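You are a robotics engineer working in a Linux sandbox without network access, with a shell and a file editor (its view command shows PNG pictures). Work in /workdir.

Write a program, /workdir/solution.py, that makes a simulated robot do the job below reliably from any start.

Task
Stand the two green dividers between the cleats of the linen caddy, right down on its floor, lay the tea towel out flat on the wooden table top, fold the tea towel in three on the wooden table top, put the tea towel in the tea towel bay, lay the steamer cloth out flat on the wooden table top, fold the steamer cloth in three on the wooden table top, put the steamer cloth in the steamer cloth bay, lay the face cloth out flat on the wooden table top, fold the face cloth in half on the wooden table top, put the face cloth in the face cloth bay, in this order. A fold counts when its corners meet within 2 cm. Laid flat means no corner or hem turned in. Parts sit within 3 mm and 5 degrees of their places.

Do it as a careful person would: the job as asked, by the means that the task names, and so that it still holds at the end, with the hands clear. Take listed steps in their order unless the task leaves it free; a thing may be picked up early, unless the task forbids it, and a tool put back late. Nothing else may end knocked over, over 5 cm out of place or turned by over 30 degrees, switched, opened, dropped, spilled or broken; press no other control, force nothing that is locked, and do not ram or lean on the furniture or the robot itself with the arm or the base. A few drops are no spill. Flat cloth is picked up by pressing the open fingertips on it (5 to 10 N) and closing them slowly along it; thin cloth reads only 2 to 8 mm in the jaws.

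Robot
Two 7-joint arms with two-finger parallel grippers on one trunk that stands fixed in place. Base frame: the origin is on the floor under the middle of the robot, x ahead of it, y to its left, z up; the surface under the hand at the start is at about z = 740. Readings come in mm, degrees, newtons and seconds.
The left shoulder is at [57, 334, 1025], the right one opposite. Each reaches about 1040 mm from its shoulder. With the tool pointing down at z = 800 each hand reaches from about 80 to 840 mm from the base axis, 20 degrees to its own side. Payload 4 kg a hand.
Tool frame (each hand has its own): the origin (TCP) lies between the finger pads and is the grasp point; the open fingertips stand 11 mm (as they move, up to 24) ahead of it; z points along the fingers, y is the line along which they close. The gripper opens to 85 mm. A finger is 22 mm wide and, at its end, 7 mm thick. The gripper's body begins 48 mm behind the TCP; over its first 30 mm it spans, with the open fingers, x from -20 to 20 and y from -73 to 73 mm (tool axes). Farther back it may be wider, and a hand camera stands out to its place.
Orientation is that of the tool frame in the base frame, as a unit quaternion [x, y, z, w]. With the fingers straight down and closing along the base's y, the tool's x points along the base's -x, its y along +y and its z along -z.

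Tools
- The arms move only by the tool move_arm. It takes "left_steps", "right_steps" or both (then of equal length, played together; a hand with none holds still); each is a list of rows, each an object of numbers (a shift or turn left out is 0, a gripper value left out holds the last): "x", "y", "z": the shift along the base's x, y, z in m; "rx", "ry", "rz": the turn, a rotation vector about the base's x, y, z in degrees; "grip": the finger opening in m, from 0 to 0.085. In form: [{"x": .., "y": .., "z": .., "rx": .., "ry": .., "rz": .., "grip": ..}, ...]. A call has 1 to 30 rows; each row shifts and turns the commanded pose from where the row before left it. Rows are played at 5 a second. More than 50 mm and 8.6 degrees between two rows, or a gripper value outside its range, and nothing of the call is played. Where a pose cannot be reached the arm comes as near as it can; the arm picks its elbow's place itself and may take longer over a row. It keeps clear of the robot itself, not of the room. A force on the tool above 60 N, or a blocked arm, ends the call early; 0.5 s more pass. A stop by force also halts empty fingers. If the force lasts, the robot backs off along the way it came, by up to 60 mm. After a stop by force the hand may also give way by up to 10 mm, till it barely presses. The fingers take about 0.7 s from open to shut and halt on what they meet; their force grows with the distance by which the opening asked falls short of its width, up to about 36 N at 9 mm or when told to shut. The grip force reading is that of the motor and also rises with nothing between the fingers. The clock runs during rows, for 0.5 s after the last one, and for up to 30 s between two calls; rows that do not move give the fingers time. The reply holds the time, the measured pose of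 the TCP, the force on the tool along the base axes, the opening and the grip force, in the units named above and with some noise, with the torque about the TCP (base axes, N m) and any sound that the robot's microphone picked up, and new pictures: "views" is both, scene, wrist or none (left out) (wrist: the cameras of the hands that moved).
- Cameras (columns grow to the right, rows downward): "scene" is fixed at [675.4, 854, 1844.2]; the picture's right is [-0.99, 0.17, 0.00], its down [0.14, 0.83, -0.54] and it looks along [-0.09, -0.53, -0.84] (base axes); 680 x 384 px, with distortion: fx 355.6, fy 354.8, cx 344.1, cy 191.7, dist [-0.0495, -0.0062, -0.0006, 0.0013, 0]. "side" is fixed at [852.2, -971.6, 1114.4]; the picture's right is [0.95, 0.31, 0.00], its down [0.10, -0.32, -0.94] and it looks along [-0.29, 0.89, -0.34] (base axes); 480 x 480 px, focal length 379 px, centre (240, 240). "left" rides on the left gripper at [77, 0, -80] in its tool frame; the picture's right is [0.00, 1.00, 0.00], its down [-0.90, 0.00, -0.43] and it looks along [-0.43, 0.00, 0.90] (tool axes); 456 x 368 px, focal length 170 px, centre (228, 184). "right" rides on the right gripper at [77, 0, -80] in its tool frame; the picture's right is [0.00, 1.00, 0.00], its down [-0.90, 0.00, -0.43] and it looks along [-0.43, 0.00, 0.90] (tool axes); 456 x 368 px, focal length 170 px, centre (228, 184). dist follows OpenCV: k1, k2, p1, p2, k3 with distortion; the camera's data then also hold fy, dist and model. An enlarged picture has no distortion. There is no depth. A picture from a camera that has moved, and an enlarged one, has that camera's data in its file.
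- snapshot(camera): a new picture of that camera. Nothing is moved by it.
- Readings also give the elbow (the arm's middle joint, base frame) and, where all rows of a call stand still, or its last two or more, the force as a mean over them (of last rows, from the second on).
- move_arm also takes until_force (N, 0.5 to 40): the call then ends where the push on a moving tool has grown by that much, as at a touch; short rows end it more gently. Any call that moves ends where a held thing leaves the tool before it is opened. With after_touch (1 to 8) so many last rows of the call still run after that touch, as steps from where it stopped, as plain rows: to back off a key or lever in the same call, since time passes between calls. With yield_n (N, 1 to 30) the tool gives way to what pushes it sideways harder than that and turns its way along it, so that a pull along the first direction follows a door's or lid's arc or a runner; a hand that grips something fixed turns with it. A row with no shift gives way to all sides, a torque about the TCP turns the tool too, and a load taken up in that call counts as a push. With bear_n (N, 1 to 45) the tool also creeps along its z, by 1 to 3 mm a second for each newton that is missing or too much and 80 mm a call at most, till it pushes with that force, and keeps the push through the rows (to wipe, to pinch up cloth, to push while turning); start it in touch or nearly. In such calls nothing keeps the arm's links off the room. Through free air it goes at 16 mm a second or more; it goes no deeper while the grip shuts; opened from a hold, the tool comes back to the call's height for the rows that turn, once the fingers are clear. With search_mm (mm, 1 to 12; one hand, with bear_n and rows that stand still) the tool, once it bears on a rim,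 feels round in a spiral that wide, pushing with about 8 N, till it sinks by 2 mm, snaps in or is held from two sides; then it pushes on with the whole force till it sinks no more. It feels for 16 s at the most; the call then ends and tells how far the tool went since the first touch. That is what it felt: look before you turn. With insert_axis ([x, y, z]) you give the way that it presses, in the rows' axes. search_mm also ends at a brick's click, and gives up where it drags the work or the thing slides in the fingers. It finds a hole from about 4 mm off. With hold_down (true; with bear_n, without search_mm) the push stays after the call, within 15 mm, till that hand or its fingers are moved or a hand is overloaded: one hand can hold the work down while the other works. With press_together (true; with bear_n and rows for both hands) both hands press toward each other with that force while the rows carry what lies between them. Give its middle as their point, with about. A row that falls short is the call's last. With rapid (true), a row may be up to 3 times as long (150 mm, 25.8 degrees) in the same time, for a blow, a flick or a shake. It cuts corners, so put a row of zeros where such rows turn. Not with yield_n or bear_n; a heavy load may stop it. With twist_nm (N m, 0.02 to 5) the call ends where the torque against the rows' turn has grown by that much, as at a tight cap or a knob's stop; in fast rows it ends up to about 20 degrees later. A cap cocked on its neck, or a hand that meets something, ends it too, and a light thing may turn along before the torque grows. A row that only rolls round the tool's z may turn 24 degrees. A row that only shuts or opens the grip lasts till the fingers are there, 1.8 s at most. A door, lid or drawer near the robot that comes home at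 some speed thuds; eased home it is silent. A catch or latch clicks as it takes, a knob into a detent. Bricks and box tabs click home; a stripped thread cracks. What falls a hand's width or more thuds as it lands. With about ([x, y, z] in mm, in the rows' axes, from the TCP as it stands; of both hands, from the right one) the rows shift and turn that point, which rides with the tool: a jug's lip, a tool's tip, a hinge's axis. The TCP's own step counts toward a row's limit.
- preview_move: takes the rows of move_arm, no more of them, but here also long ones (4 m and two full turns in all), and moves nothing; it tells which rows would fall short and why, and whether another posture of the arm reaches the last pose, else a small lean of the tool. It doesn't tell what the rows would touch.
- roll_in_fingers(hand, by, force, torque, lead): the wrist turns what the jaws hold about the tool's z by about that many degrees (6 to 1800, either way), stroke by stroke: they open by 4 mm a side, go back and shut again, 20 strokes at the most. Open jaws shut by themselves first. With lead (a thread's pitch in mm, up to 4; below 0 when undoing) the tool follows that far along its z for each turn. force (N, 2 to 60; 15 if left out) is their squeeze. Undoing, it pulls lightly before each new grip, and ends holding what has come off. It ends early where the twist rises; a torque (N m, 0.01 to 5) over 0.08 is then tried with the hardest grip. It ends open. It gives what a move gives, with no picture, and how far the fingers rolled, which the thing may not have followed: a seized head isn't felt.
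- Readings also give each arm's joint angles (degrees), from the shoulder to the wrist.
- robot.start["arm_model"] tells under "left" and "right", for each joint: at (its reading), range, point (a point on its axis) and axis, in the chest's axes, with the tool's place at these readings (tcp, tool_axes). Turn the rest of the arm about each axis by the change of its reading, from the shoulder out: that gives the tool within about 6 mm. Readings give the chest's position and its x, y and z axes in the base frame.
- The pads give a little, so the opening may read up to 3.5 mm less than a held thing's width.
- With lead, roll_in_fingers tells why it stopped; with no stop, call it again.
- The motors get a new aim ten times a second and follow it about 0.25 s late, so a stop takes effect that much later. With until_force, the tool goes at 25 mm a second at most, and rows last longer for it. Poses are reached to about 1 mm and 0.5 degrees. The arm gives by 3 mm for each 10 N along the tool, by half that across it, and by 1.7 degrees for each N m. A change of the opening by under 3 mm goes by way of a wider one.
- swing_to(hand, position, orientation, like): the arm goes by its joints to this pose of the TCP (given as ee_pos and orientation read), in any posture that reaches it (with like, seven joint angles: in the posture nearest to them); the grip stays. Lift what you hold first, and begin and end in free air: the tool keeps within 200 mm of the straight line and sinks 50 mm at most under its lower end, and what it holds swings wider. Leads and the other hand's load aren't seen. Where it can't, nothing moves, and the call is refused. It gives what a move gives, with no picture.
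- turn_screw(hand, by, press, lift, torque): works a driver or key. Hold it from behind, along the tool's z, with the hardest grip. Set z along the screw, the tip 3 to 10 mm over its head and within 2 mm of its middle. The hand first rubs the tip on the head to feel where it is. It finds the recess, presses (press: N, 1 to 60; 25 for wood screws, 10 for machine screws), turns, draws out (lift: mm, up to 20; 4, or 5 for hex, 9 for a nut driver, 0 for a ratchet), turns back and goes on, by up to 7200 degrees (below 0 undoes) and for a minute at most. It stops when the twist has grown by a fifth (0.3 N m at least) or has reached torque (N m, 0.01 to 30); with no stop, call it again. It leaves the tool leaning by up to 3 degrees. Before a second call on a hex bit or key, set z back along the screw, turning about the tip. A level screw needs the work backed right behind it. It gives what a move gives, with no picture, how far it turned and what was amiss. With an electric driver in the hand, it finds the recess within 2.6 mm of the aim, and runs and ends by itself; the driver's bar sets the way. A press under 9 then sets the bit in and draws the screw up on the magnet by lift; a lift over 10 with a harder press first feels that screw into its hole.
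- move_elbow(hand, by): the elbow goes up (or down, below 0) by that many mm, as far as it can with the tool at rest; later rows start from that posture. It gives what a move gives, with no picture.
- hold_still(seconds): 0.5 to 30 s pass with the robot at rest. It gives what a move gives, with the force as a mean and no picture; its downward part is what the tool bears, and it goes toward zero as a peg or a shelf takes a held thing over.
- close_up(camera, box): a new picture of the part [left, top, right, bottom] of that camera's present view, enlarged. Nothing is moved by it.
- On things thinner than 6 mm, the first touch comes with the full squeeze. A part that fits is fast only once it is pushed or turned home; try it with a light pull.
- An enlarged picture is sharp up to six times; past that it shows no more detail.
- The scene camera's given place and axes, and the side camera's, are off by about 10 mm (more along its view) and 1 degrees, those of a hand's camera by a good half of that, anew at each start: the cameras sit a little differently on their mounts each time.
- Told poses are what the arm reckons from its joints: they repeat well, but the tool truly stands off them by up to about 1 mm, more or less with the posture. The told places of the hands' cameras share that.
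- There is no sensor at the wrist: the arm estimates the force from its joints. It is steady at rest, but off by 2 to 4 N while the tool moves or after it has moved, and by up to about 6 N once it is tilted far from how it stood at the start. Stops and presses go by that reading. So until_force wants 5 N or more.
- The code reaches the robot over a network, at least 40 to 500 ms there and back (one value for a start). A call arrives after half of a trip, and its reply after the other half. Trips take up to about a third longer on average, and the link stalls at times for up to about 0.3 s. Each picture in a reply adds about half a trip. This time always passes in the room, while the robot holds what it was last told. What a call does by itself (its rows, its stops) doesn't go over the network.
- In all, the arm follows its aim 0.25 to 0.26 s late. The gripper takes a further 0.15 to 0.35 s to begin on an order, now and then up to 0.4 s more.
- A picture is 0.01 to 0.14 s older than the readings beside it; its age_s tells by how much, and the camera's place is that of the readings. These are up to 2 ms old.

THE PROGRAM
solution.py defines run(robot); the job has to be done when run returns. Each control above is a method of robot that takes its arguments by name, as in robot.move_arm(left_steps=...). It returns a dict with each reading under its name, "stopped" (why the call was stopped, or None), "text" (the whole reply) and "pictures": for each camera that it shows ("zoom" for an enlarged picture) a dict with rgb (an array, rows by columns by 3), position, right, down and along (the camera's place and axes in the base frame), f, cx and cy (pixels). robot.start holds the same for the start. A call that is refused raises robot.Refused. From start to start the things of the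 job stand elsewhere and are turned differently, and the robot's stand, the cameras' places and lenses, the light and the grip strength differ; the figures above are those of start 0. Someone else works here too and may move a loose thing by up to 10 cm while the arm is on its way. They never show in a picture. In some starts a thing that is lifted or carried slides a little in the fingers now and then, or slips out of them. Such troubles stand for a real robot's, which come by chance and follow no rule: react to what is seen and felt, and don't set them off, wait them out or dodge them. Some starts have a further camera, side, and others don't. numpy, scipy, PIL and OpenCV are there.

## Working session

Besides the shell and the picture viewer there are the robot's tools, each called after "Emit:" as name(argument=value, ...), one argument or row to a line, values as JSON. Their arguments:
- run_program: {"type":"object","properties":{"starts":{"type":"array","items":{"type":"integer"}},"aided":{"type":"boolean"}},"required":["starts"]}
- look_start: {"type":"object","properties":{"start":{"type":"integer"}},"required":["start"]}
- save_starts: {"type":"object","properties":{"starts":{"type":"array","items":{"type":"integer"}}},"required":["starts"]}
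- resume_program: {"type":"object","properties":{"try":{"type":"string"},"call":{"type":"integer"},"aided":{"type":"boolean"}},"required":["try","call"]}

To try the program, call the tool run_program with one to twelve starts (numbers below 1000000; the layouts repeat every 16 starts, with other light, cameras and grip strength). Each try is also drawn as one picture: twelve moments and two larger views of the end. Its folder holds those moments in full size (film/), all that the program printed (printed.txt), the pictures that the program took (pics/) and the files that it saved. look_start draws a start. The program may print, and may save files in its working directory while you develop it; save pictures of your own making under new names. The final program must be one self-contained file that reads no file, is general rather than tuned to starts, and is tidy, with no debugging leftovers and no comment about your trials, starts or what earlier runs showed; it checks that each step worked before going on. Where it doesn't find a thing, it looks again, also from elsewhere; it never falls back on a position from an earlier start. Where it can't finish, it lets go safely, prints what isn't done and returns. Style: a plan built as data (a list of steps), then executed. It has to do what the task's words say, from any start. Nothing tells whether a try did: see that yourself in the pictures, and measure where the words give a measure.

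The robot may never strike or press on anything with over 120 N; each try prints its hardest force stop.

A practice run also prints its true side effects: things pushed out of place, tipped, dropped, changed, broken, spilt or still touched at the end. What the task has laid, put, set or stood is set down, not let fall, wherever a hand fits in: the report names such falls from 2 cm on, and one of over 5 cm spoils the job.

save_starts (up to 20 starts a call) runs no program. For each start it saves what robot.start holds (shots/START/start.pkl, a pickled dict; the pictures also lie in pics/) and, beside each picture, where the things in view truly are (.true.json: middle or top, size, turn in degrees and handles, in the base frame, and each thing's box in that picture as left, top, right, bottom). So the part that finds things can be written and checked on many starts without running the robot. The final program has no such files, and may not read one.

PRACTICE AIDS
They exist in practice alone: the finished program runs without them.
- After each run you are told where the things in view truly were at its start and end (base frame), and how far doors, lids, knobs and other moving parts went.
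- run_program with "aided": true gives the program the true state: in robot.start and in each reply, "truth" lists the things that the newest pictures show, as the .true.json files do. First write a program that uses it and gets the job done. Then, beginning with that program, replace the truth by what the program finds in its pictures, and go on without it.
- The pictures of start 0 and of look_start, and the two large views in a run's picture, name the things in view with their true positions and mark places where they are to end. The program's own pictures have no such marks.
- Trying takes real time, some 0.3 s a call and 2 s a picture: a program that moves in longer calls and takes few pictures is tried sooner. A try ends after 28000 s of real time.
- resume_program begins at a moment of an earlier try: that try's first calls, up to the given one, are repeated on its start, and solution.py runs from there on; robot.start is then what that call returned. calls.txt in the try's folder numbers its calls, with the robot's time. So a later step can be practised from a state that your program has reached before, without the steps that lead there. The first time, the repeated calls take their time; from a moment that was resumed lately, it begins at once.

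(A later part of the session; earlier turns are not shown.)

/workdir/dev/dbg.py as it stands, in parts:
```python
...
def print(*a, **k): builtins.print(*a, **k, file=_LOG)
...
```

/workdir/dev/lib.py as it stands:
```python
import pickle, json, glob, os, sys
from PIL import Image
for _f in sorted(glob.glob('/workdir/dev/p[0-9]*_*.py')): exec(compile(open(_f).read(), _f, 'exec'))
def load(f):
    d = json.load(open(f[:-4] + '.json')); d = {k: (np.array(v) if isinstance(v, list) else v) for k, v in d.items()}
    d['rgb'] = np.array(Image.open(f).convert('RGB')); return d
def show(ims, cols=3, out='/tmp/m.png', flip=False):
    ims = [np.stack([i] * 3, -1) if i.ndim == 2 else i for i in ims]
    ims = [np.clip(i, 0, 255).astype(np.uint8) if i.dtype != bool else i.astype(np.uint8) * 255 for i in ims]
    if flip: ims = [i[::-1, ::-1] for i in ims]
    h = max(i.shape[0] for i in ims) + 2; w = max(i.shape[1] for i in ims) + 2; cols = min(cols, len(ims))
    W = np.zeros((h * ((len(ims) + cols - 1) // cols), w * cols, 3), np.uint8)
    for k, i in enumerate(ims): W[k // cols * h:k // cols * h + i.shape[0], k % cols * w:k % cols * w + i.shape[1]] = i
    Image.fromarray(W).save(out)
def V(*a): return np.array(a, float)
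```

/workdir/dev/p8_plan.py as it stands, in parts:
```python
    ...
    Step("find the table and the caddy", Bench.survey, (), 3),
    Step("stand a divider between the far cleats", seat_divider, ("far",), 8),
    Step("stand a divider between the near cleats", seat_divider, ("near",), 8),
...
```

Emit:
run_program(
  starts=[17,19,20,22,28,30,24,25,16,18,21,31],
  aided=true,
)

```text
start 17: the program ran to its end; ended at 931 s after 465 calls; force stops 0; side effects: none; picture: runs/023_start17/film.png
truly, at the start (base frame, mm): caddy divider middle [426.0, 251.0, 761.0], turned -7.0 degrees; caddy divider middle [562.0, 132.0, 761.0], turned 7.0 degrees; tea towel middle [367.0, 515.0, 755.0], its own corners [[320.0, 645.0, 767.0], [302.0, 588.0, 742.0], [484.0, 471.0, 741.0], [397.0, 474.0, 757.0]], 25% lying open; wooden table top top [601.0, 300.0, 740.0], turned -90.0 degrees; tea towel bay top [384.0, -110.0, 746.0], turned -90.0 degrees; steamer cloth middle [616.0, 584.0, 759.0], its own corners [[567.0, 629.0, 741.0], [621.0, 532.0, 741.0], [577.0, 552.0, 796.0], [621.0, 700.0, 741.0]], 25% lying open; steamer cloth bay top [538.0, -110.0, 746.0], turned -90.0 degrees; face cloth middle [761.0, 302.0, 759.0], its own corners [[675.0, 337.0, 743.0], [718.0, 263.0, 744.0], [882.0, 239.0, 743.0], [752.0, 400.0, 745.0]], 37% lying open; face cloth bay top [688.0, -110.0, 746.0], turned -90.0 degrees; linen caddy middle [534.0, -110.0, 762.0], turned -90.0 degrees
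truly, at the end (base frame, mm): caddy divider middle [467.0, -111.0, 767.0], turned 90.0 degrees; caddy divider middle [597.0, -111.0, 767.0], turned 90.0 degrees; tea towel middle [591.0, 256.0, 751.0], its own corners [[776.0, 193.0, 741.0], [648.0, 222.0, 741.0], [387.0, 209.0, 741.0], [466.0, 338.0, 748.0]], 40% lying open; wooden table top top [601.0, 300.0, 740.0], turned -90.0 degrees; tea towel bay top [378.0, -109.0, 746.0], turned -90.0 degrees; steamer cloth middle [616.0, 584.0, 759.0], its own corners [[567.0, 629.0, 741.0], [621.0, 532.0, 741.0], [577.0, 552.0, 796.0], [621.0, 700.0, 741.0]], 25% lying open; steamer cloth bay top [532.0, -110.0, 746.0], turned -90.0 degrees; face cloth middle [528.0, 749.0, 754.0], its own corners [[659.0, 690.0, 743.0], [456.0, 759.0, 743.0], [398.0, 803.0, 745.0], [513.0, 715.0, 759.0]], 39% lying open; face cloth bay top [682.0, -111.0, 746.0], turned -90.0 degrees; linen caddy middle [528.0, -110.0, 762.0], turned -90.0 degrees; orange t-shirt middle [405.0, -494.0, 777.0], its own corners (two of the hem, then the upper outer ends) [[335.0, -496.0, 747.0], [396.0, -497.0, 746.0], [435.0, -591.0, 746.0], [348.0, -416.0, 751.0]], the middle of its top edge [490.0, -493.0, 748.0], 19% lying open; washing basket middle [503.0, -505.0, 777.0], turned -90.0 degrees; orange t-shirt middle [607.0, -513.0, 778.0], its own corners (two of the hem, then the upper outer ends) [[591.0, -556.0, 746.0], [594.0, -490.0, 746.0], [590.0, -423.0, 746.0], [646.0, -571.0, 746.0]], the middle of its top edge [611.0, -476.0, 793.0], 18% lying open
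sdd!!

start 19: the program ran to its end; ended at 905 s after 494 calls; force stops 0; side effects: none; picture: runs/023_start19/film.png
truly, at the start (base frame, mm): caddy divider middle [476.0, 71.0, 761.0], turned 150.0 degrees; caddy divider middle [514.0, -41.0, 761.0], turned 2.0 degrees; tea towel middle [416.0, 406.0, 758.0], its own corners [[346.0, 520.0, 757.0], [331.0, 460.0, 741.0], [543.0, 317.0, 741.0], [433.0, 394.0, 783.0]], 24% lying open; wooden table top top [651.0, 150.0, 740.0], turned -90.0 degrees; tea towel bay top [434.0, -260.0, 746.0], turned -90.0 degrees; steamer cloth middle [718.0, 440.0, 759.0], its own corners [[654.0, 491.0, 741.0], [718.0, 381.0, 741.0], [682.0, 395.0, 765.0], [717.0, 545.0, 741.0]], 25% lying open; steamer cloth bay top [588.0, -260.0, 746.0], turned -90.0 degrees; face cloth middle [783.0, 155.0, 759.0], its own corners [[708.0, 220.0, 743.0], [729.0, 123.0, 743.0], [881.0, 50.0, 743.0], [809.0, 252.0, 744.0]], 38% lying open; face cloth bay top [738.0, -260.0, 746.0], turned -90.0 degrees; linen caddy middle [584.0, -260.0, 762.0], turned -90.0 degrees
truly, at the end (base frame, mm): caddy divider middle [645.0, -255.0, 767.0], turned 90.0 degrees; caddy divider middle [515.0, -254.0, 767.0], turned 90.0 degrees; tea towel middle [542.0, 85.0, 744.0], its own corners [[719.0, -38.0, 742.0], [707.0, 170.0, 741.0], [370.0, 223.0, 747.0], [360.0, -10.0, 742.0]], 81% lying open; wooden table top top [651.0, 150.0, 740.0], turned -90.0 degrees; tea towel bay top [426.0, -254.0, 746.0], turned -90.0 degrees; steamer cloth middle [728.0, 452.0, 758.0], its own corners [[654.0, 497.0, 741.0], [735.0, 396.0, 741.0], [697.0, 414.0, 782.0], [718.0, 545.0, 741.0]], 26% lying open; steamer cloth bay top [579.0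, -255.0, 746.0], turned -90.0 degrees; face cloth middle [565.0, 638.0, 752.0], its own corners [[649.0, 531.0, 743.0], [441.0, 647.0, 760.0], [437.0, 671.0, 745.0], [622.0, 543.0, 750.0]], 47% lying open; face cloth bay top [729.0, -256.0, 746.0], turned -90.0 degrees; linen caddy middle [576.0, -255.0, 762.0], turned -90.0 degrees
s!!dd!!

start 20: the program ran to its end; ended at 906 s after 532 calls; force stops 0; side effects: none; picture: runs/023_start20/film.png
truly, at the start (base frame, mm): caddy divider middle [580.0, 105.0, 761.0], turned 67.0 degrees; caddy divider middle [509.0, -76.0, 761.0], turned 1.0 degrees; tea towel middle [465.0, 367.0, 755.0], its own corners [[434.0, 487.0, 753.0], [397.0, 436.0, 743.0], [597.0, 297.0, 741.0], [467.0, 351.0, 744.0]], 25% lying open; wooden table top top [651.0, 150.0, 740.0], turned -90.0 degrees; tea towel bay top [434.0, -260.0, 746.0], turned -90.0 degrees; steamer cloth middle [714.0, 398.0, 761.0], its own corners [[652.0, 428.0, 741.0], [705.0, 347.0, 741.0], [689.0, 361.0, 795.0], [735.0, 491.0, 741.0]], 22% lying open; steamer cloth bay top [588.0, -260.0, 746.0], turned -90.0 degrees; face cloth middle [828.0, 183.0, 759.0], its own corners [[763.0, 253.0, 743.0], [771.0, 155.0, 744.0], [916.0, 70.0, 743.0], [868.0, 277.0, 745.0]], 38% lying open; face cloth bay top [738.0, -260.0, 746.0], turned -90.0 degrees; linen caddy middle [584.0, -260.0, 762.0], turned -90.0 degrees
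truly, at the end (base frame, mm): caddy divider middle [650.0, -261.0, 767.0], turned 90.0 degrees; caddy divider middle [520.0, -260.0, 767.0], turned 90.0 degrees; tea towel middle [580.0, 77.0, 749.0], its own corners [[376.0, 50.0, 741.0], [474.0, 159.0, 758.0], [810.0, 87.0, 747.0], [623.0, 65.0, 741.0]], 37% lying open; wooden table top top [651.0, 150.0, 740.0], turned -90.0 degrees; tea towel bay top [431.0, -260.0, 746.0], turned -90.0 degrees; steamer cloth middle [745.0, 415.0, 755.0], its own corners [[687.0, 458.0, 743.0], [717.0, 362.0, 741.0], [798.0, 341.0, 741.0], [739.0, 496.0, 741.0]], 27% lying open; steamer cloth bay top [585.0, -261.0, 746.0], turned -90.0 degrees; face cloth middle [581.0, 648.0, 754.0], its own corners [[655.0, 554.0, 743.0], [521.0, 629.0, 743.0], [435.0, 699.0, 747.0], [551.0, 592.0, 755.0]], 43% lying open; face cloth bay top [735.0, -262.0, 746.0], turned -90.0 degrees; linen caddy middle [581.0, -261.0, 762.0], turned -90.0 degrees; orange t-shirt middle [455.0, -644.0, 777.0], its own corners (two of the hem, then the upper outer ends) [[385.0, -646.0, 747.0], [446.0, -647.0, 746.0], [485.0, -741.0, 746.0], [398.0, -566.0, 751.0]], the middle of its top edge [540.0, -643.0, 748.0], 19% lying open; washing basket middle [553.0, -655.0, 777.0], turned -90.0 degrees; orange t-shirt middle [657.0, -663.0, 778.0], its own corners (two of the hem, then the upper outer ends) [[641.0, -706.0, 746.0], [644.0, -640.0, 746.0], [640.0, -573.0, 746.0], [696.0, -721.0, 746.0]], the middle of its top edge [661.0, -626.0, 793.0], 18% lying open
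sd!!d!LF!

start 22: the program ran to its end; ended at 260 s after 193 calls; force stops 0; side effects: none; picture: runs/023_start22/film.png
truly, at the start (base frame, mm): caddy divider middle [638.0, 50.0, 761.0], turned 29.0 degrees; caddy divider middle [594.0, -53.0, 761.0], turned 1.0 degrees; tea towel middle [397.0, 398.0, 758.0], its own corners [[362.0, 526.0, 764.0], [331.0, 480.0, 742.0], [524.0, 283.0, 741.0], [468.0, 286.0, 745.0]], 23% lying open; wooden table top top [651.0, 150.0, 740.0], turned -90.0 degrees; tea towel bay top [434.0, -260.0, 746.0], turned -90.0 degrees; steamer cloth middle [640.0, 405.0, 754.0], its own corners [[609.0, 462.0, 743.0], [598.0, 364.0, 744.0], [661.0, 293.0, 741.0], [700.0, 517.0, 741.0]], 36% lying open; steamer cloth bay top [588.0, -260.0, 746.0], turned -90.0 degrees; face cloth middle [801.0, 165.0, 759.0], its own corners [[695.0, 177.0, 743.0], [785.0, 100.0, 748.0], [938.0, 113.0, 745.0], [796.0, 267.0, 744.0]], 38% lying open; face cloth bay top [738.0, -260.0, 746.0], turned -90.0 degrees; linen caddy middle [584.0, -260.0, 762.0], turned -90.0 degrees
truly, at the end (base frame, mm): caddy divider middle [638.0, 51.0, 761.0], turned 28.0 degrees; caddy divider middle [598.0, -35.0, 761.0], turned 6.0 degrees; tea towel middle [397.0, 398.0, 758.0], its own corners [[362.0, 526.0, 764.0], [331.0, 480.0, 742.0], [524.0, 283.0, 741.0], [468.0, 286.0, 745.0]], 23% lying open; wooden table top top [651.0, 150.0, 740.0], turned -90.0 degrees; tea towel bay top [445.0, -224.0, 746.0], turned -84.0 degrees; steamer cloth middle [640.0, 405.0, 754.0], its own corners [[609.0, 462.0, 743.0], [598.0, 364.0, 744.0], [661.0, 293.0, 741.0], [700.0, 517.0, 741.0]], 36% lying open; steamer cloth bay top [598.0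, -209.0, 746.0], turned -84.0 degrees; face cloth middle [801.0, 165.0, 759.0], its own corners [[695.0, 177.0, 743.0], [785.0, 100.0, 748.0], [938.0, 113.0, 745.0], [796.0, 267.0, 744.0]], 38% lying open; face cloth bay top [747.0, -194.0, 746.0], turned -84.0 degrees; linen caddy middle [594.0, -209.0, 762.0], turned -84.0 degrees
s!!!!!!!!

start 28: the program ran to its end; ended at 164 s after 97 calls; force stops 0; side effects: none; picture: runs/023_start28/film.png
truly, at the start (base frame, mm): caddy divider middle [500.0, 235.0, 761.0], turned -41.0 degrees; caddy divider middle [514.0, 47.0, 761.0], turned 6.0 degrees; tea towel middle [434.0, 511.0, 754.0], its own corners [[380.0, 633.0, 752.0], [349.0, 571.0, 744.0], [565.0, 404.0, 746.0], [565.0, 483.0, 741.0]], 29% lying open; wooden table top top [651.0, 250.0, 740.0], turned -90.0 degrees; tea towel bay top [434.0, -160.0, 746.0], turned -90.0 degrees; steamer cloth middle [704.0, 533.0, 754.0], its own corners [[633.0, 580.0, 741.0], [685.0, 458.0, 742.0], [772.0, 465.0, 741.0], [691.0, 650.0, 741.0]], 36% lying open; steamer cloth bay top [588.0, -160.0, 746.0], turned -90.0 degrees; face cloth middle [792.0, 263.0, 758.0], its own corners [[708.0, 308.0, 743.0], [746.0, 214.0, 743.0], [930.0, 203.0, 743.0], [810.0, 356.0, 743.0]], 37% lying open; face cloth bay top [738.0, -160.0, 746.0], turned -90.0 degrees; orange t-shirt middle [455.0, -544.0, 777.0], its own corners (two of the hem, then the upper outer ends) [[385.0, -546.0, 747.0], [446.0, -547.0, 746.0], [485.0, -641.0, 746.0], [398.0, -466.0, 751.0]], the middle of its top edge [540.0, -543.0, 748.0], 19% lying open; washing basket middle [553.0, -555.0, 777.0], turned -90.0 degrees; orange t-shirt middle [657.0, -563.0, 778.0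], its own corners (two of the hem, then the upper outer ends) [[641.0, -606.0, 746.0], [644.0, -540.0, 746.0], [640.0, -473.0, 746.0], [696.0, -621.0, 746.0]], the middle of its top edge [661.0, -526.0, 793.0], 18% lying open
truly, at the end (base frame, mm): caddy divider middle [650.0, -158.0, 767.0], turned -90.0 degrees; caddy divider middle [514.0, 47.0, 761.0], turned 6.0 degrees; tea towel middle [434.0, 511.0, 754.0], its own corners [[380.0, 633.0, 752.0], [349.0, 571.0, 744.0], [565.0, 404.0, 746.0], [565.0, 483.0, 741.0]], 29% lying open; wooden table top top [651.0, 250.0, 740.0], turned -90.0 degrees; tea towel bay top [431.0, -159.0, 746.0], turned -90.0 degrees; steamer cloth middle [704.0, 533.0, 754.0], its own corners [[633.0, 580.0, 741.0], [685.0, 458.0, 742.0], [772.0, 465.0, 741.0], [691.0, 650.0, 741.0]], 36% lying open; steamer cloth bay top [585.0, -159.0, 746.0], turned -90.0 degrees; face cloth middle [792.0, 263.0, 758.0], its own corners [[708.0, 308.0, 743.0], [746.0, 214.0, 743.0], [930.0, 203.0, 743.0], [810.0, 356.0, 743.0]], 37% lying open; face cloth bay top [735.0, -159.0, 746.0], turned -90.0 degrees
sd!!!!!!!!

start 30: the program ran to its end; ended at 929 s after 441 calls; force stops 0; side effects: none; picture: runs/023_start30/film.png
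truly, at the start (base frame, mm): caddy divider middle [515.0, -4.0, 761.0], turned -176.0 degrees; caddy divider middle [586.0, -50.0, 761.0], turned 0.0 degrees; tea towel middle [423.0, 342.0, 756.0], its own corners [[369.0, 454.0, 755.0], [334.0, 393.0, 742.0], [563.0, 266.0, 742.0], [434.0, 321.0, 775.0]], 24% lying open; wooden table top top [651.0, 150.0, 740.0], turned -90.0 degrees; tea towel bay top [434.0, -260.0, 746.0], turned -90.0 degrees; steamer cloth middle [668.0, 436.0, 753.0], its own corners [[638.0, 492.0, 741.0], [665.0, 386.0, 741.0], [679.0, 342.0, 741.0], [723.0, 536.0, 741.0]], 28% lying open; steamer cloth bay top [588.0, -260.0, 746.0], turned -90.0 degrees; face cloth middle [781.0, 214.0, 759.0], its own corners [[692.0, 258.0, 743.0], [736.0, 168.0, 744.0], [908.0, 144.0, 743.0], [787.0, 315.0, 744.0]], 38% lying open; face cloth bay top [738.0, -260.0, 746.0], turned -90.0 degrees; linen caddy middle [584.0, -260.0, 762.0], turned -90.0 degrees
truly, at the end (base frame, mm): caddy divider middle [646.0, -256.0, 767.0], turned -90.0 degrees; caddy divider middle [516.0, -255.0, 767.0], turned 90.0 degrees; tea towel middle [444.0, 173.0, 746.0], its own corners [[457.0, 304.0, 741.0], [361.0, 314.0, 752.0], [351.0, -9.0, 751.0], [592.0, 16.0, 752.0]], 73% lying open; wooden table top top [651.0, 150.0, 740.0], turned -90.0 degrees; tea towel bay top [427.0, -256.0, 746.0], turned -90.0 degrees; steamer cloth middle [677.0, 441.0, 752.0], its own corners [[635.0, 491.0, 741.0], [674.0, 395.0, 741.0], [716.0, 354.0, 741.0], [722.0, 544.0, 741.0]], 29% lying open; steamer cloth bay top [581.0, -256.0, 746.0], turned -90.0 degrees; face cloth middle [593.0, 639.0, 753.0], its own corners [[716.0, 593.0, 743.0], [538.0, 619.0, 749.0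], [433.0, 659.0, 747.0], [583.0, 577.0, 747.0]], 44% lying open; face cloth bay top [731.0, -255.0, 746.0], turned -90.0 degrees; linen caddy middle [577.0, -256.0, 762.0], turned -90.0 degrees
sd!d!!!!

start 24: the program ran to its end; ended at 925 s after 486 calls; force stops 0; side effects: none; picture: runs/023_start24/film.png
truly, at the start (base frame, mm): caddy divider middle [606.0, 52.0, 761.0], turned 1.0 degrees; caddy divider middle [589.0, -37.0, 761.0], turned -17.0 degrees; tea towel middle [465.0, 367.0, 755.0], its own corners [[434.0, 487.0, 753.0], [397.0, 436.0, 743.0], [597.0, 297.0, 741.0], [467.0, 351.0, 744.0]], 25% lying open; wooden table top top [651.0, 150.0, 740.0], turned -90.0 degrees; tea towel bay top [434.0, -260.0, 746.0], turned -90.0 degrees; steamer cloth middle [713.0, 391.0, 757.0], its own corners [[665.0, 445.0, 742.0], [687.0, 337.0, 741.0], [752.0, 311.0, 741.0], [760.0, 499.0, 741.0]], 31% lying open; steamer cloth bay top [588.0, -260.0, 746.0], turned -90.0 degrees; face cloth middle [757.0, 186.0, 759.0], its own corners [[681.0, 234.0, 745.0], [717.0, 137.0, 743.0], [886.0, 116.0, 743.0], [769.0, 284.0, 744.0]], 36% lying open; face cloth bay top [738.0, -260.0, 746.0], turned -90.0 degrees; linen caddy middle [584.0, -260.0, 762.0], turned -90.0 degrees
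truly, at the end (base frame, mm): caddy divider middle [648.0, -259.0, 767.0], turned 90.0 degrees; caddy divider middle [518.0, -259.0, 767.0], turned 90.0 degrees; tea towel middle [528.0, 95.0, 744.0], its own corners [[720.0, 212.0, 745.0], [677.0, -9.0, 757.0], [345.0, -9.0, 769.0], [340.0, 216.0, 749.0]], 81% lying open; wooden table top top [651.0, 150.0, 740.0], turned -90.0 degrees; tea towel bay top [429.0, -260.0, 746.0], turned -90.0 degrees; steamer cloth middle [612.0, 534.0, 750.0], its own corners [[595.0, 504.0, 741.0], [547.0, 560.0, 750.0], [743.0, 572.0, 757.0], [724.0, 546.0, 752.0]], 36% lying open; steamer cloth bay top [583.0, -260.0, 746.0], turned -90.0 degrees; face cloth middle [609.0, 670.0, 754.0], its own corners [[688.0, 587.0, 761.0], [520.0, 650.0, 753.0], [481.0, 752.0, 747.0], [576.0, 618.0, 746.0]], 43% lying open; face cloth bay top [733.0, -260.0, 746.0], turned -90.0 degrees; linen caddy middle [579.0, -260.0, 762.0], turned -90.0 degrees
sdd!!!

start 25: the program ran to its end; ended at 166 s after 111 calls; force stops 0; side effects: none; picture: runs/023_start25/film.png
truly, at the start (base frame, mm): caddy divider middle [559.0, 161.0, 761.0], turned -16.0 degrees; caddy divider middle [578.0, 41.0, 761.0], turned 4.0 degrees; tea towel middle [430.0, 497.0, 758.0], its own corners [[405.0, 617.0, 760.0], [377.0, 571.0, 742.0], [530.0, 399.0, 745.0], [433.0, 500.0, 793.0]], 25% lying open; wooden table top top [651.0, 250.0, 740.0], turned -90.0 degrees; tea towel bay top [435.0, -160.0, 746.0], turned -90.0 degrees; steamer cloth middle [719.0, 465.0, 755.0], its own corners [[681.0, 523.0, 742.0], [717.0, 411.0, 741.0], [739.0, 363.0, 741.0], [762.0, 576.0, 741.0]], 32% lying open; steamer cloth bay top [588.0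, -160.0, 746.0], turned -90.0 degrees; face cloth middle [773.0, 246.0, 759.0], its own corners [[694.0, 297.0, 743.0], [725.0, 207.0, 743.0], [896.0, 168.0, 743.0], [783.0, 345.0, 744.0]], 38% lying open; face cloth bay top [738.0, -160.0, 746.0], turned -90.0 degrees; orange t-shirt middle [455.0, -544.0, 777.0], its own corners (two of the hem, then the upper outer ends) [[385.0, -546.0, 747.0], [446.0, -547.0, 746.0], [485.0, -641.0, 746.0], [398.0, -465.0, 751.0]], the middle of its top edge [541.0, -543.0, 748.0], 19% lying open; washing basket middle [553.0, -555.0, 777.0], turned -90.0 degrees; orange t-shirt middle [657.0, -563.0, 778.0], its own corners (two of the hem, then the upper outer ends) [[641.0, -606.0, 746.0], [644.0, -540.0, 746.0], [640.0, -473.0, 746.0], [696.0, -621.0, 746.0]], the middle of its top edge [661.0, -526.0, 793.0], 18% lying open
truly, at the end (base frame, mm): caddy divider middle [651.0, -159.0, 767.0], turned 90.0 degrees; caddy divider middle [578.0, 41.0, 761.0], turned 4.0 degrees; tea towel middle [430.0, 497.0, 758.0], its own corners [[405.0, 617.0, 760.0], [377.0, 571.0, 742.0], [530.0, 399.0, 745.0], [433.0, 500.0, 793.0]], 25% lying open; wooden table top top [651.0, 250.0, 740.0], turned -90.0 degrees; tea towel bay top [432.0, -160.0, 746.0], turned -90.0 degrees; steamer cloth middle [719.0, 465.0, 755.0], its own corners [[681.0, 523.0, 742.0], [717.0, 411.0, 741.0], [739.0, 363.0, 741.0], [762.0, 576.0, 741.0]], 32% lying open; steamer cloth bay top [586.0, -160.0, 746.0], turned -90.0 degrees; face cloth middle [773.0, 246.0, 759.0], its own corners [[694.0, 297.0, 743.0], [725.0, 207.0, 743.0], [896.0, 168.0, 743.0], [783.0, 345.0, 744.0]], 38% lying open; face cloth bay top [736.0, -160.0, 746.0], turned -90.0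 degrees
sd!!!!!!!!

start 16: the program ran to its end; ended at 902 s after 511 calls; force stops 0; side effects: none; picture: runs/023_start16/film.png
truly, at the start (base frame, mm): caddy divider middle [584.0, 6.0, 761.0], turned 3.0 degrees; caddy divider middle [542.0, -59.0, 761.0], turned -1.0 degrees; tea towel middle [402.0, 385.0, 756.0], its own corners [[360.0, 509.0, 759.0], [326.0, 453.0, 741.0], [536.0, 284.0, 741.0], [403.0, 390.0, 768.0]], 26% lying open; wooden table top top [651.0, 150.0, 740.0], turned -90.0 degrees; tea towel bay top [435.0, -260.0, 746.0], turned -90.0 degrees; steamer cloth middle [670.0, 411.0, 756.0], its own corners [[641.0, 472.0, 743.0], [670.0, 373.0, 741.0], [701.0, 314.0, 741.0], [711.0, 525.0, 741.0]], 32% lying open; steamer cloth bay top [588.0, -260.0, 746.0], turned -90.0 degrees; face cloth middle [764.0, 107.0, 757.0], its own corners [[705.0, 182.0, 743.0], [727.0, 60.0, 743.0], [847.0, 4.0, 743.0], [809.0, 192.0, 744.0]], 34% lying open; face cloth bay top [738.0, -260.0, 746.0], turned -90.0 degrees; orange t-shirt middle [455.0, -644.0, 777.0], its own corners (two of the hem, then the upper outer ends) [[385.0, -646.0, 747.0], [446.0, -647.0, 746.0], [485.0, -741.0, 746.0], [398.0, -565.0, 751.0]], the middle of its top edge [541.0, -643.0, 748.0], 19% lying open; washing basket middle [553.0, -655.0, 777.0], turned -90.0 degrees; orange t-shirt middle [657.0, -663.0, 778.0], its own corners (two of the hem, then the upper outer ends) [[641.0, -706.0, 746.0], [644.0, -640.0, 746.0], [640.0, -573.0, 746.0], [696.0, -721.0, 746.0]], the middle of its top edge [661.0, -626.0, 793.0], 18% lying open; linen caddy middle [585.0, -260.0, 762.0], turned -90.0 degrees
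truly, at the end (base frame, mm): caddy divider middle [646.0, -257.0, 767.0], turned 90.0 degrees; caddy divider middle [516.0, -257.0, 767.0], turned 90.0 degrees; tea towel middle [641.0, 187.0, 743.0], its own corners [[541.0, 390.0, 749.0], [766.0, 355.0, 749.0], [746.0, -11.0, 741.0], [501.0, 8.0, 741.0]], 94% lying open; wooden table top top [651.0, 150.0, 740.0], turned -90.0 degrees; tea towel bay top [427.0, -258.0, 746.0], turned -90.0 degrees; steamer cloth middle [671.0, 422.0, 754.0], its own corners [[627.0, 480.0, 744.0], [669.0, 385.0, 741.0], [747.0, 345.0, 741.0], [712.0, 531.0, 741.0]], 32% lying open; steamer cloth bay top [581.0, -257.0, 746.0], turned -90.0 degrees; face cloth middle [581.0, 657.0, 753.0], its own corners [[667.0, 583.0, 748.0], [543.0, 584.0, 753.0], [443.0, 752.0, 765.0], [580.0, 566.0, 743.0]], 45% lying open; face cloth bay top [731.0, -256.0, 746.0], turned -90.0 degrees; linen caddy middle [577.0, -257.0, 762.0], turned -90.0 degrees; orange t-shirt middle [455.0, -644.0, 777.0], its own corners (two of the hem, then the upper outer ends) [[385.0, -646.0, 747.0], [446.0, -647.0, 746.0], [485.0, -741.0, 746.0], [398.0, -565.0, 751.0]], the middle of its top edge [541.0, -643.0, 748.0], 19% lying open; washing basket middle [553.0, -655.0, 777.0], turned -90.0 degrees; orange t-shirt middle [657.0, -663.0, 778.0], its own corners (two of the hem, then the upper outer ends) [[641.0, -706.0, 746.0], [644.0, -640.0, 746.0], [640.0, -573.0, 746.0], [696.0, -721.0, 746.0]], the middle of its top edge [661.0, -626.0, 793.0], 18% lying open
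sdd!!L!!L!!!

start 18: the program ran to its end; ended at 907 s after 520 calls; force stops 0; side effects: none; picture: runs/023_start18/film.png
truly, at the start (base frame, mm): caddy divider middle [420.0, 173.0, 761.0], turned 34.0 degrees; caddy divider middle [408.0, 49.0, 761.0], turned 4.0 degrees; tea towel middle [320.0, 447.0, 756.0], its own corners [[240.0, 563.0, 764.0], [222.0, 504.0, 741.0], [462.0, 391.0, 741.0], [444.0, 418.0, 741.0]], 27% lying open; wooden table top top [551.0, 250.0, 740.0], turned -90.0 degrees; tea towel bay top [334.0, -160.0, 746.0], turned -90.0 degrees; steamer cloth middle [622.0, 489.0, 755.0], its own corners [[607.0, 542.0, 741.0], [587.0, 440.0, 748.0], [626.0, 411.0, 748.0], [686.0, 595.0, 741.0]], 32% lying open; steamer cloth bay top [488.0, -160.0, 746.0], turned -90.0 degrees; face cloth middle [654.0, 217.0, 760.0], its own corners [[580.0, 281.0, 743.0], [602.0, 180.0, 743.0], [777.0, 137.0, 743.0], [698.0, 306.0, 744.0]], 34% lying open; face cloth bay top [638.0, -160.0, 746.0], turned -90.0 degrees; linen caddy middle [484.0, -160.0, 762.0], turned -90.0 degrees
truly, at the end (base frame, mm): caddy divider middle [548.0, -159.0, 767.0], turned 90.0 degrees; caddy divider middle [418.0, -160.0, 767.0], turned 90.0 degrees; tea towel middle [330.0, -160.0, 752.0], its own corners [[272.0, -37.0, 750.0], [275.0, -280.0, 760.0], [395.0, -284.0, 758.0], [383.0, -54.0, 757.0]], 33% lying open; wooden table top top [551.0, 250.0, 740.0], turned -90.0 degrees; tea towel bay top [329.0, -159.0, 746.0], turned -90.0 degrees; steamer cloth middle [474.0, 199.0, 742.0], its own corners [[592.0, 323.0, 751.0], [563.0, 122.0, 741.0], [354.0, 64.0, 741.0], [347.0, 320.0, 742.0]], 92% lying open; steamer cloth bay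 top [482.0, -159.0, 746.0], turned -90.0 degrees; face cloth middle [467.0, 741.0, 753.0], its own corners [[583.0, 681.0, 763.0], [376.0, 673.0, 746.0], [334.0, 798.0, 744.0], [481.0, 671.0, 746.0]], 41% lying open; face cloth bay top [632.0, -159.0, 746.0], turned -90.0 degrees; linen caddy middle [479.0, -159.0, 762.0], turned -90.0 degrees
sdd!!LFP!

start 21: the program ran to its end; ended at 927 s after 521 calls; force stops 0; side effects: none; picture: runs/023_start21/film.png
truly, at the start (base frame, mm): caddy divider middle [547.0, 46.0, 761.0], turned -5.0 degrees; caddy divider middle [498.0, -22.0, 761.0], turned -3.0 degrees; tea towel middle [363.0, 430.0, 756.0], its own corners [[322.0, 560.0, 759.0], [284.0, 508.0, 744.0], [470.0, 331.0, 748.0], [470.0, 354.0, 741.0]], 26% lying open; wooden table top top [601.0, 200.0, 740.0], turned -90.0 degrees; tea towel bay top [384.0, -210.0, 746.0], turned -90.0 degrees; steamer cloth middle [640.0, 528.0, 758.0], its own corners [[587.0, 549.0, 741.0], [645.0, 464.0, 741.0], [691.0, 495.0, 741.0], [610.0, 642.0, 741.0]], 29% lying open; steamer cloth bay top [538.0, -210.0, 746.0], turned -90.0 degrees; face cloth middle [668.0, 241.0, 757.0], its own corners [[565.0, 260.0, 743.0], [632.0, 195.0, 751.0], [805.0, 211.0, 743.0], [634.0, 334.0, 744.0]], 39% lying open; face cloth bay top [688.0, -210.0, 746.0], turned -90.0 degrees; linen caddy middle [534.0, -210.0, 762.0], turned -90.0 degrees
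truly, at the end (base frame, mm): caddy divider middle [597.0, -210.0, 767.0], turned 90.0 degrees; caddy divider middle [467.0, -209.0, 767.0], turned 90.0 degrees; tea towel middle [373.0, -207.0, 752.0], its own corners [[436.0, -341.0, 752.0], [430.0, -102.0, 748.0], [327.0, -76.0, 753.0], [326.0, -322.0, 763.0]], 34% lying open; wooden table top top [601.0, 200.0, 740.0], turned -90.0 degrees; tea towel bay top [378.0, -209.0, 746.0], turned -90.0 degrees; steamer cloth middle [517.0, 154.0, 748.0], its own corners [[693.0, 138.0, 742.0], [485.0, 140.0, 741.0], [375.0, 192.0, 741.0], [516.0, 138.0, 741.0]], 44% lying open; steamer cloth bay top [532.0, -210.0, 746.0], turned -90.0 degrees; face cloth middle [502.0, 680.0, 754.0], its own corners [[567.0, 750.0, 749.0], [403.0, 615.0, 754.0], [369.0, 691.0, 743.0], [549.0, 754.0, 743.0]], 37% lying open; face cloth bay top [682.0, -210.0, 746.0], turned -90.0 degrees; linen caddy middle [528.0, -210.0, 762.0], turned -90.0 degrees; orange t-shirt middle [405.0, -594.0, 777.0], its own corners (two of the hem, then the upper outer ends) [[335.0, -596.0, 747.0], [396.0, -597.0, 746.0], [435.0, -691.0, 746.0], [348.0, -516.0, 751.0]], the middle of its top edge [490.0, -593.0, 748.0], 19% lying open; washing basket middle [503.0, -605.0, 777.0], turned -90.0 degrees; orange t-shirt middle [607.0, -613.0, 778.0], its own corners (two of the hem, then the upper outer ends) [[591.0, -656.0, 746.0], [594.0, -590.0, 746.0], [590.0, -523.0, 746.0], [646.0, -671.0, 746.0]], the middle of its top edge [611.0, -576.0, 793.0], 18% lying open
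sddLFP!

start 31: the program ran to its end; ended at 931 s after 539 calls; force stops 0; side effects: none; picture: runs/023_start31/film.png
truly, at the start (base frame, mm): caddy divider middle [436.0, 73.0, 761.0], turned -10.0 degrees; caddy divider middle [492.0, -73.0, 761.0], turned -1.0 degrees; tea towel middle [362.0, 328.0, 757.0], its own corners [[328.0, 446.0, 755.0], [295.0, 399.0, 743.0], [491.0, 223.0, 741.0], [373.0, 329.0, 770.0]], 27% lying open; wooden table top top [601.0, 150.0, 740.0], turned -90.0 degrees; tea towel bay top [384.0, -260.0, 746.0], turned -90.0 degrees; steamer cloth middle [633.0, 397.0, 759.0], its own corners [[542.0, 402.0, 761.0], [622.0, 352.0, 741.0], [646.0, 341.0, 760.0], [654.0, 508.0, 741.0]], 27% lying open; steamer cloth bay top [538.0, -260.0, 746.0], turned -90.0 degrees; face cloth middle [731.0, 175.0, 757.0], its own corners [[670.0, 249.0, 743.0], [695.0, 127.0, 743.0], [823.0, 72.0, 743.0], [778.0, 263.0, 744.0]], 35% lying open; face cloth bay top [688.0, -260.0, 746.0], turned -90.0 degrees; linen caddy middle [534.0, -260.0, 762.0], turned -90.0 degrees
truly, at the end (base frame, mm): caddy divider middle [597.0, -259.0, 767.0], turned 90.0 degrees; caddy divider middle [467.0, -260.0, 767.0], turned 90.0 degrees; tea towel middle [422.0, 173.0, 748.0], its own corners [[340.0, 10.0, 741.0], [441.0, 36.0, 749.0], [430.0, 389.0, 748.0], [557.0, 293.0, 749.0]], 47% lying open; wooden table top top [601.0, 150.0, 740.0], turned -90.0 degrees; tea towel bay top [378.0, -260.0, 746.0], turned -90.0 degrees; steamer cloth middle [644.0, 415.0, 755.0], its own corners [[551.0, 390.0, 777.0], [630.0, 370.0, 740.0], [676.0, 369.0, 741.0], [655.0, 536.0, 741.0]], 31% lying open; steamer cloth bay top [532.0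, -260.0, 746.0], turned -90.0 degrees; face cloth middle [511.0, 615.0, 753.0], its own corners [[353.0, 654.0, 746.0], [441.0, 618.0, 743.0], [664.0, 633.0, 743.0], [504.0, 640.0, 743.0]], 46% lying open; face cloth bay top [682.0, -260.0, 746.0], turned -90.0 degrees; linen caddy middle [528.0, -260.0, 762.0], turned -90.0 degrees
truly, parts that move: hob four zone key slides from 0 (shut) to 2 (open) mm: -0 at the start, -0 to -0 on the way, -0 at the end; hob three zone key slides from 0 (shut) to 2 (open) mm: -0 at the start, -0 to -0 on the way, -0 at the end; hob two zone key slides from 0 (shut) to 2 (open) mm: -0 at the start, -0 to -0 on the way, -0 at the end
sddLF!!!!!
```

```bash
cd /workdir; for k in 17 19 20 22 28 30 24 25 16 18 21 31; do echo "== $k"; grep -E "^(TROUBLE)" runs/023_start$k/log.txt | sed 's/TROUBLE //; s/stand a divider between the//; s/lay the .* out flat/LAY/' | cut -c1-110 | head -5; done
cat > dev/seq.py <<'EOF'
import pickle,sys,glob
for f in sorted(glob.glob('/workdir/runs/%s_start*/looks.pkl'%sys.argv[1])):
    D=pickle.load(open(f,'rb')); out=[]; last=None
    for i,d in enumerate(D):
        if d['name']!=last: out.append('|%s@%d'%(d['name'][:3],i)); last=d['name']
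        op={'hang_by_tip':'T','hang_by_tip_over':'O','hang_by_hem':'H','pinch_out':'p','stroke_out':'s','fold':'F','stow':'P','take_out':'X',None:'.'}.get(d.get('op'),'?')
        miss='*' if d['acts'] and op not in 's' and min(d['acts'][0][2])<0.5 else ''
        out.append('%s%s%s'%(round(100*d['truth']['lies_open']) if d['truth'] else '',op,miss))
    print(f.split('start')[1].split('/')[0],' '.join(out))
EOF
python3 dev/seq.py 023
```

```text
== 17
Trouble 455 LAY the fingers missed the tea towel
Undone 490 LAY the cloth could not be carried: it slipped or was out of reach
== 19
Trouble 73  far cleats the divider did not go down between the cleats
Trouble 112  far cleats the divider did not go down between the cleats
Trouble 680 LAY the fingers missed the tea towel
Undone 774 LAY the cloth could not be carried: it slipped or was out of reach
== 20
Trouble 93  near cleats the fingers missed the divider
Trouble 116  near cleats the fingers missed the divider
Trouble 268 LAY the fingers missed the tea towel
Undone 783 put the tea towel in its bay the tea towel does not lie folded in its bay
== 22
Trouble 81  far cleats the divider did not go down between the cleats
Trouble 122  far cleats the divider did not go down between the cleats
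Trouble 166  far cleats the divider did not go down between the cleats
Trouble 185  far cleats the fingers missed the divider
Trouble 205  far cleats the fingers missed the divider
== 28
Trouble 87  near cleats no place to look from
Trouble 98  near cleats no place to look from
Trouble 109  near cleats no place to look from
Trouble 120  near cleats no place to look from
Trouble 131  near cleats no place to look from
== 30
Trouble 108  near cleats the divider did not go down between the cleats
Undone 364 LAY the cloth could not be carried: it slipped or was out of reach
Trouble 500 LAY the fingers missed the tea towel
Trouble 566 LAY the fingers missed the tea towel
Undone 635 LAY the cloth could not be carried: it slipped or was out of reach
== 24
Trouble 477 LAY the fingers missed the tea towel
Trouble 603 LAY the fingers missed the tea towel
Trouble 663 LAY the fingers missed the tea towel
== 25
Trouble 79  near cleats no loose divider is to be found
Trouble 92  near cleats no loose divider is to be found
Trouble 104  near cleats no loose divider is to be found
Trouble 116  near cleats no loose divider is to be found
Trouble 129  near cleats no loose divider is to be found
== 16
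Trouble 219 LAY the fingers missed the tea towel
Trouble 363 LAY the fingers missed the tea towel
Trouble 426 fold the tea towel in three the fingers missed the tea towel
Undone 430 fold the tea towel in three the tea towel no longer lies flat within reach
Undone 487 fold the tea towel in three the corners of the tea towel do not meet
== 18
Undone 202 LAY the cloth could not be carried: it slipped or was out of reach
Trouble 447 LAY the fingers missed the tea towel
Undone 744 LAY the cloth could not be carried: it slipped or was out of reach
== 21
Undone 531 LAY the cloth could not be carried: it slipped or was out of reach
== 31
Undone 349 put the tea towel in its bay the tea towel does not lie folded in its bay
Undone 550 LAY the cloth could not be carried: it slipped or was out of reach
Undone 659 LAY the cloth could not be carried: it slipped or was out of reach
Trouble 862 LAY the fingers missed the tea towel
Undone 895 LAY the cloth could not be carried: it slipped or was out of reach
16 |fac@0 34T |tea@1 26T 39T 34H* 35H 44H 52H 93s 94H* 97H 98. 98F* 93. 93H 98. 98F 34. 34H 18T 29H 12T 16T 39T 41T 43T 41H 30T 37H 60H 94p 93p
17 |fac@0 37T |tea@1 25T 37H 62H 79T 50H 46H 74T 47H 55H* 58H 38T 28T 39T 43T 41T 43T 47T 35H 70H 81H 80H 82T 49T
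18 |fac@0 34T |tea@1 27H 38T 27H 57T 37T 45T 45T 49H 79H 96s 96p* 97p 97p 97s 97p 97H 97p 97. 97F 36. 36P 33. |ste@23 35T 35H 48H 78H 26T 30H 71H 91s 91s 90H 93s
19 |fac@0 38T |tea@1 24T 54T 52T 53T 46T 49T 52T 49T 50T 49T 49T 47T 46H 57H 84H 89p* 91p 91H 84H 36T 58H 79H 80H
20 |fac@0 38T |tea@1 25T 36T 36H* 37H 39H 40H 32T 55T 46H 65H 92s 92H 96p 97s 97p 96H 95s 95O 50H 97s 96p 97s 97. 97F 35. 35P 36. 36X 26T 35T 33T
21 |fac@0 39T |tea@1 26T 38T 57H 66H 96s 97p 97H 93s 95p 95s 96s 94p 95H 95s 96. 96F 35. 35P 34. |ste@20 29T 26T 36T 38T 44T 33T 40T 41T 42T 43T 44T 44T 43T 42T 42T
24 |fac@0 36T |tea@1 25T 38T 49T 37T 41T 42T 44T 44H 58T 40T 35H 37H 79H 82H 83H |ste@16 37T |tea@17 84H* 86H 87H 45T 31T 31T 36H 71H 82H
30 |fac@0 38T |tea@1 24T 42T 49T 51H 63H 20T 41H 70H 73H* 73H 73H 72T 43T 32T 45T 46H 71T 44T 37H 46H 62H
31 |fac@0 35T |tea@1 27T 52T 41H 76H 78H 98p 99. 99F 34. 34P 38. 38X 22T 36T 50H 56H 83H 83H 25T 43T 29T 46H 16T 43T 46H 48T 35T 35H 46H* 48H 28H
```

```bash
cd /workdir && S=200 H=230 python3 dev/looks.py 6 023/19:1-6,13-16 023/17:2-9 023/24:7-15 023/30:4-12
```

```text
(no output)
```

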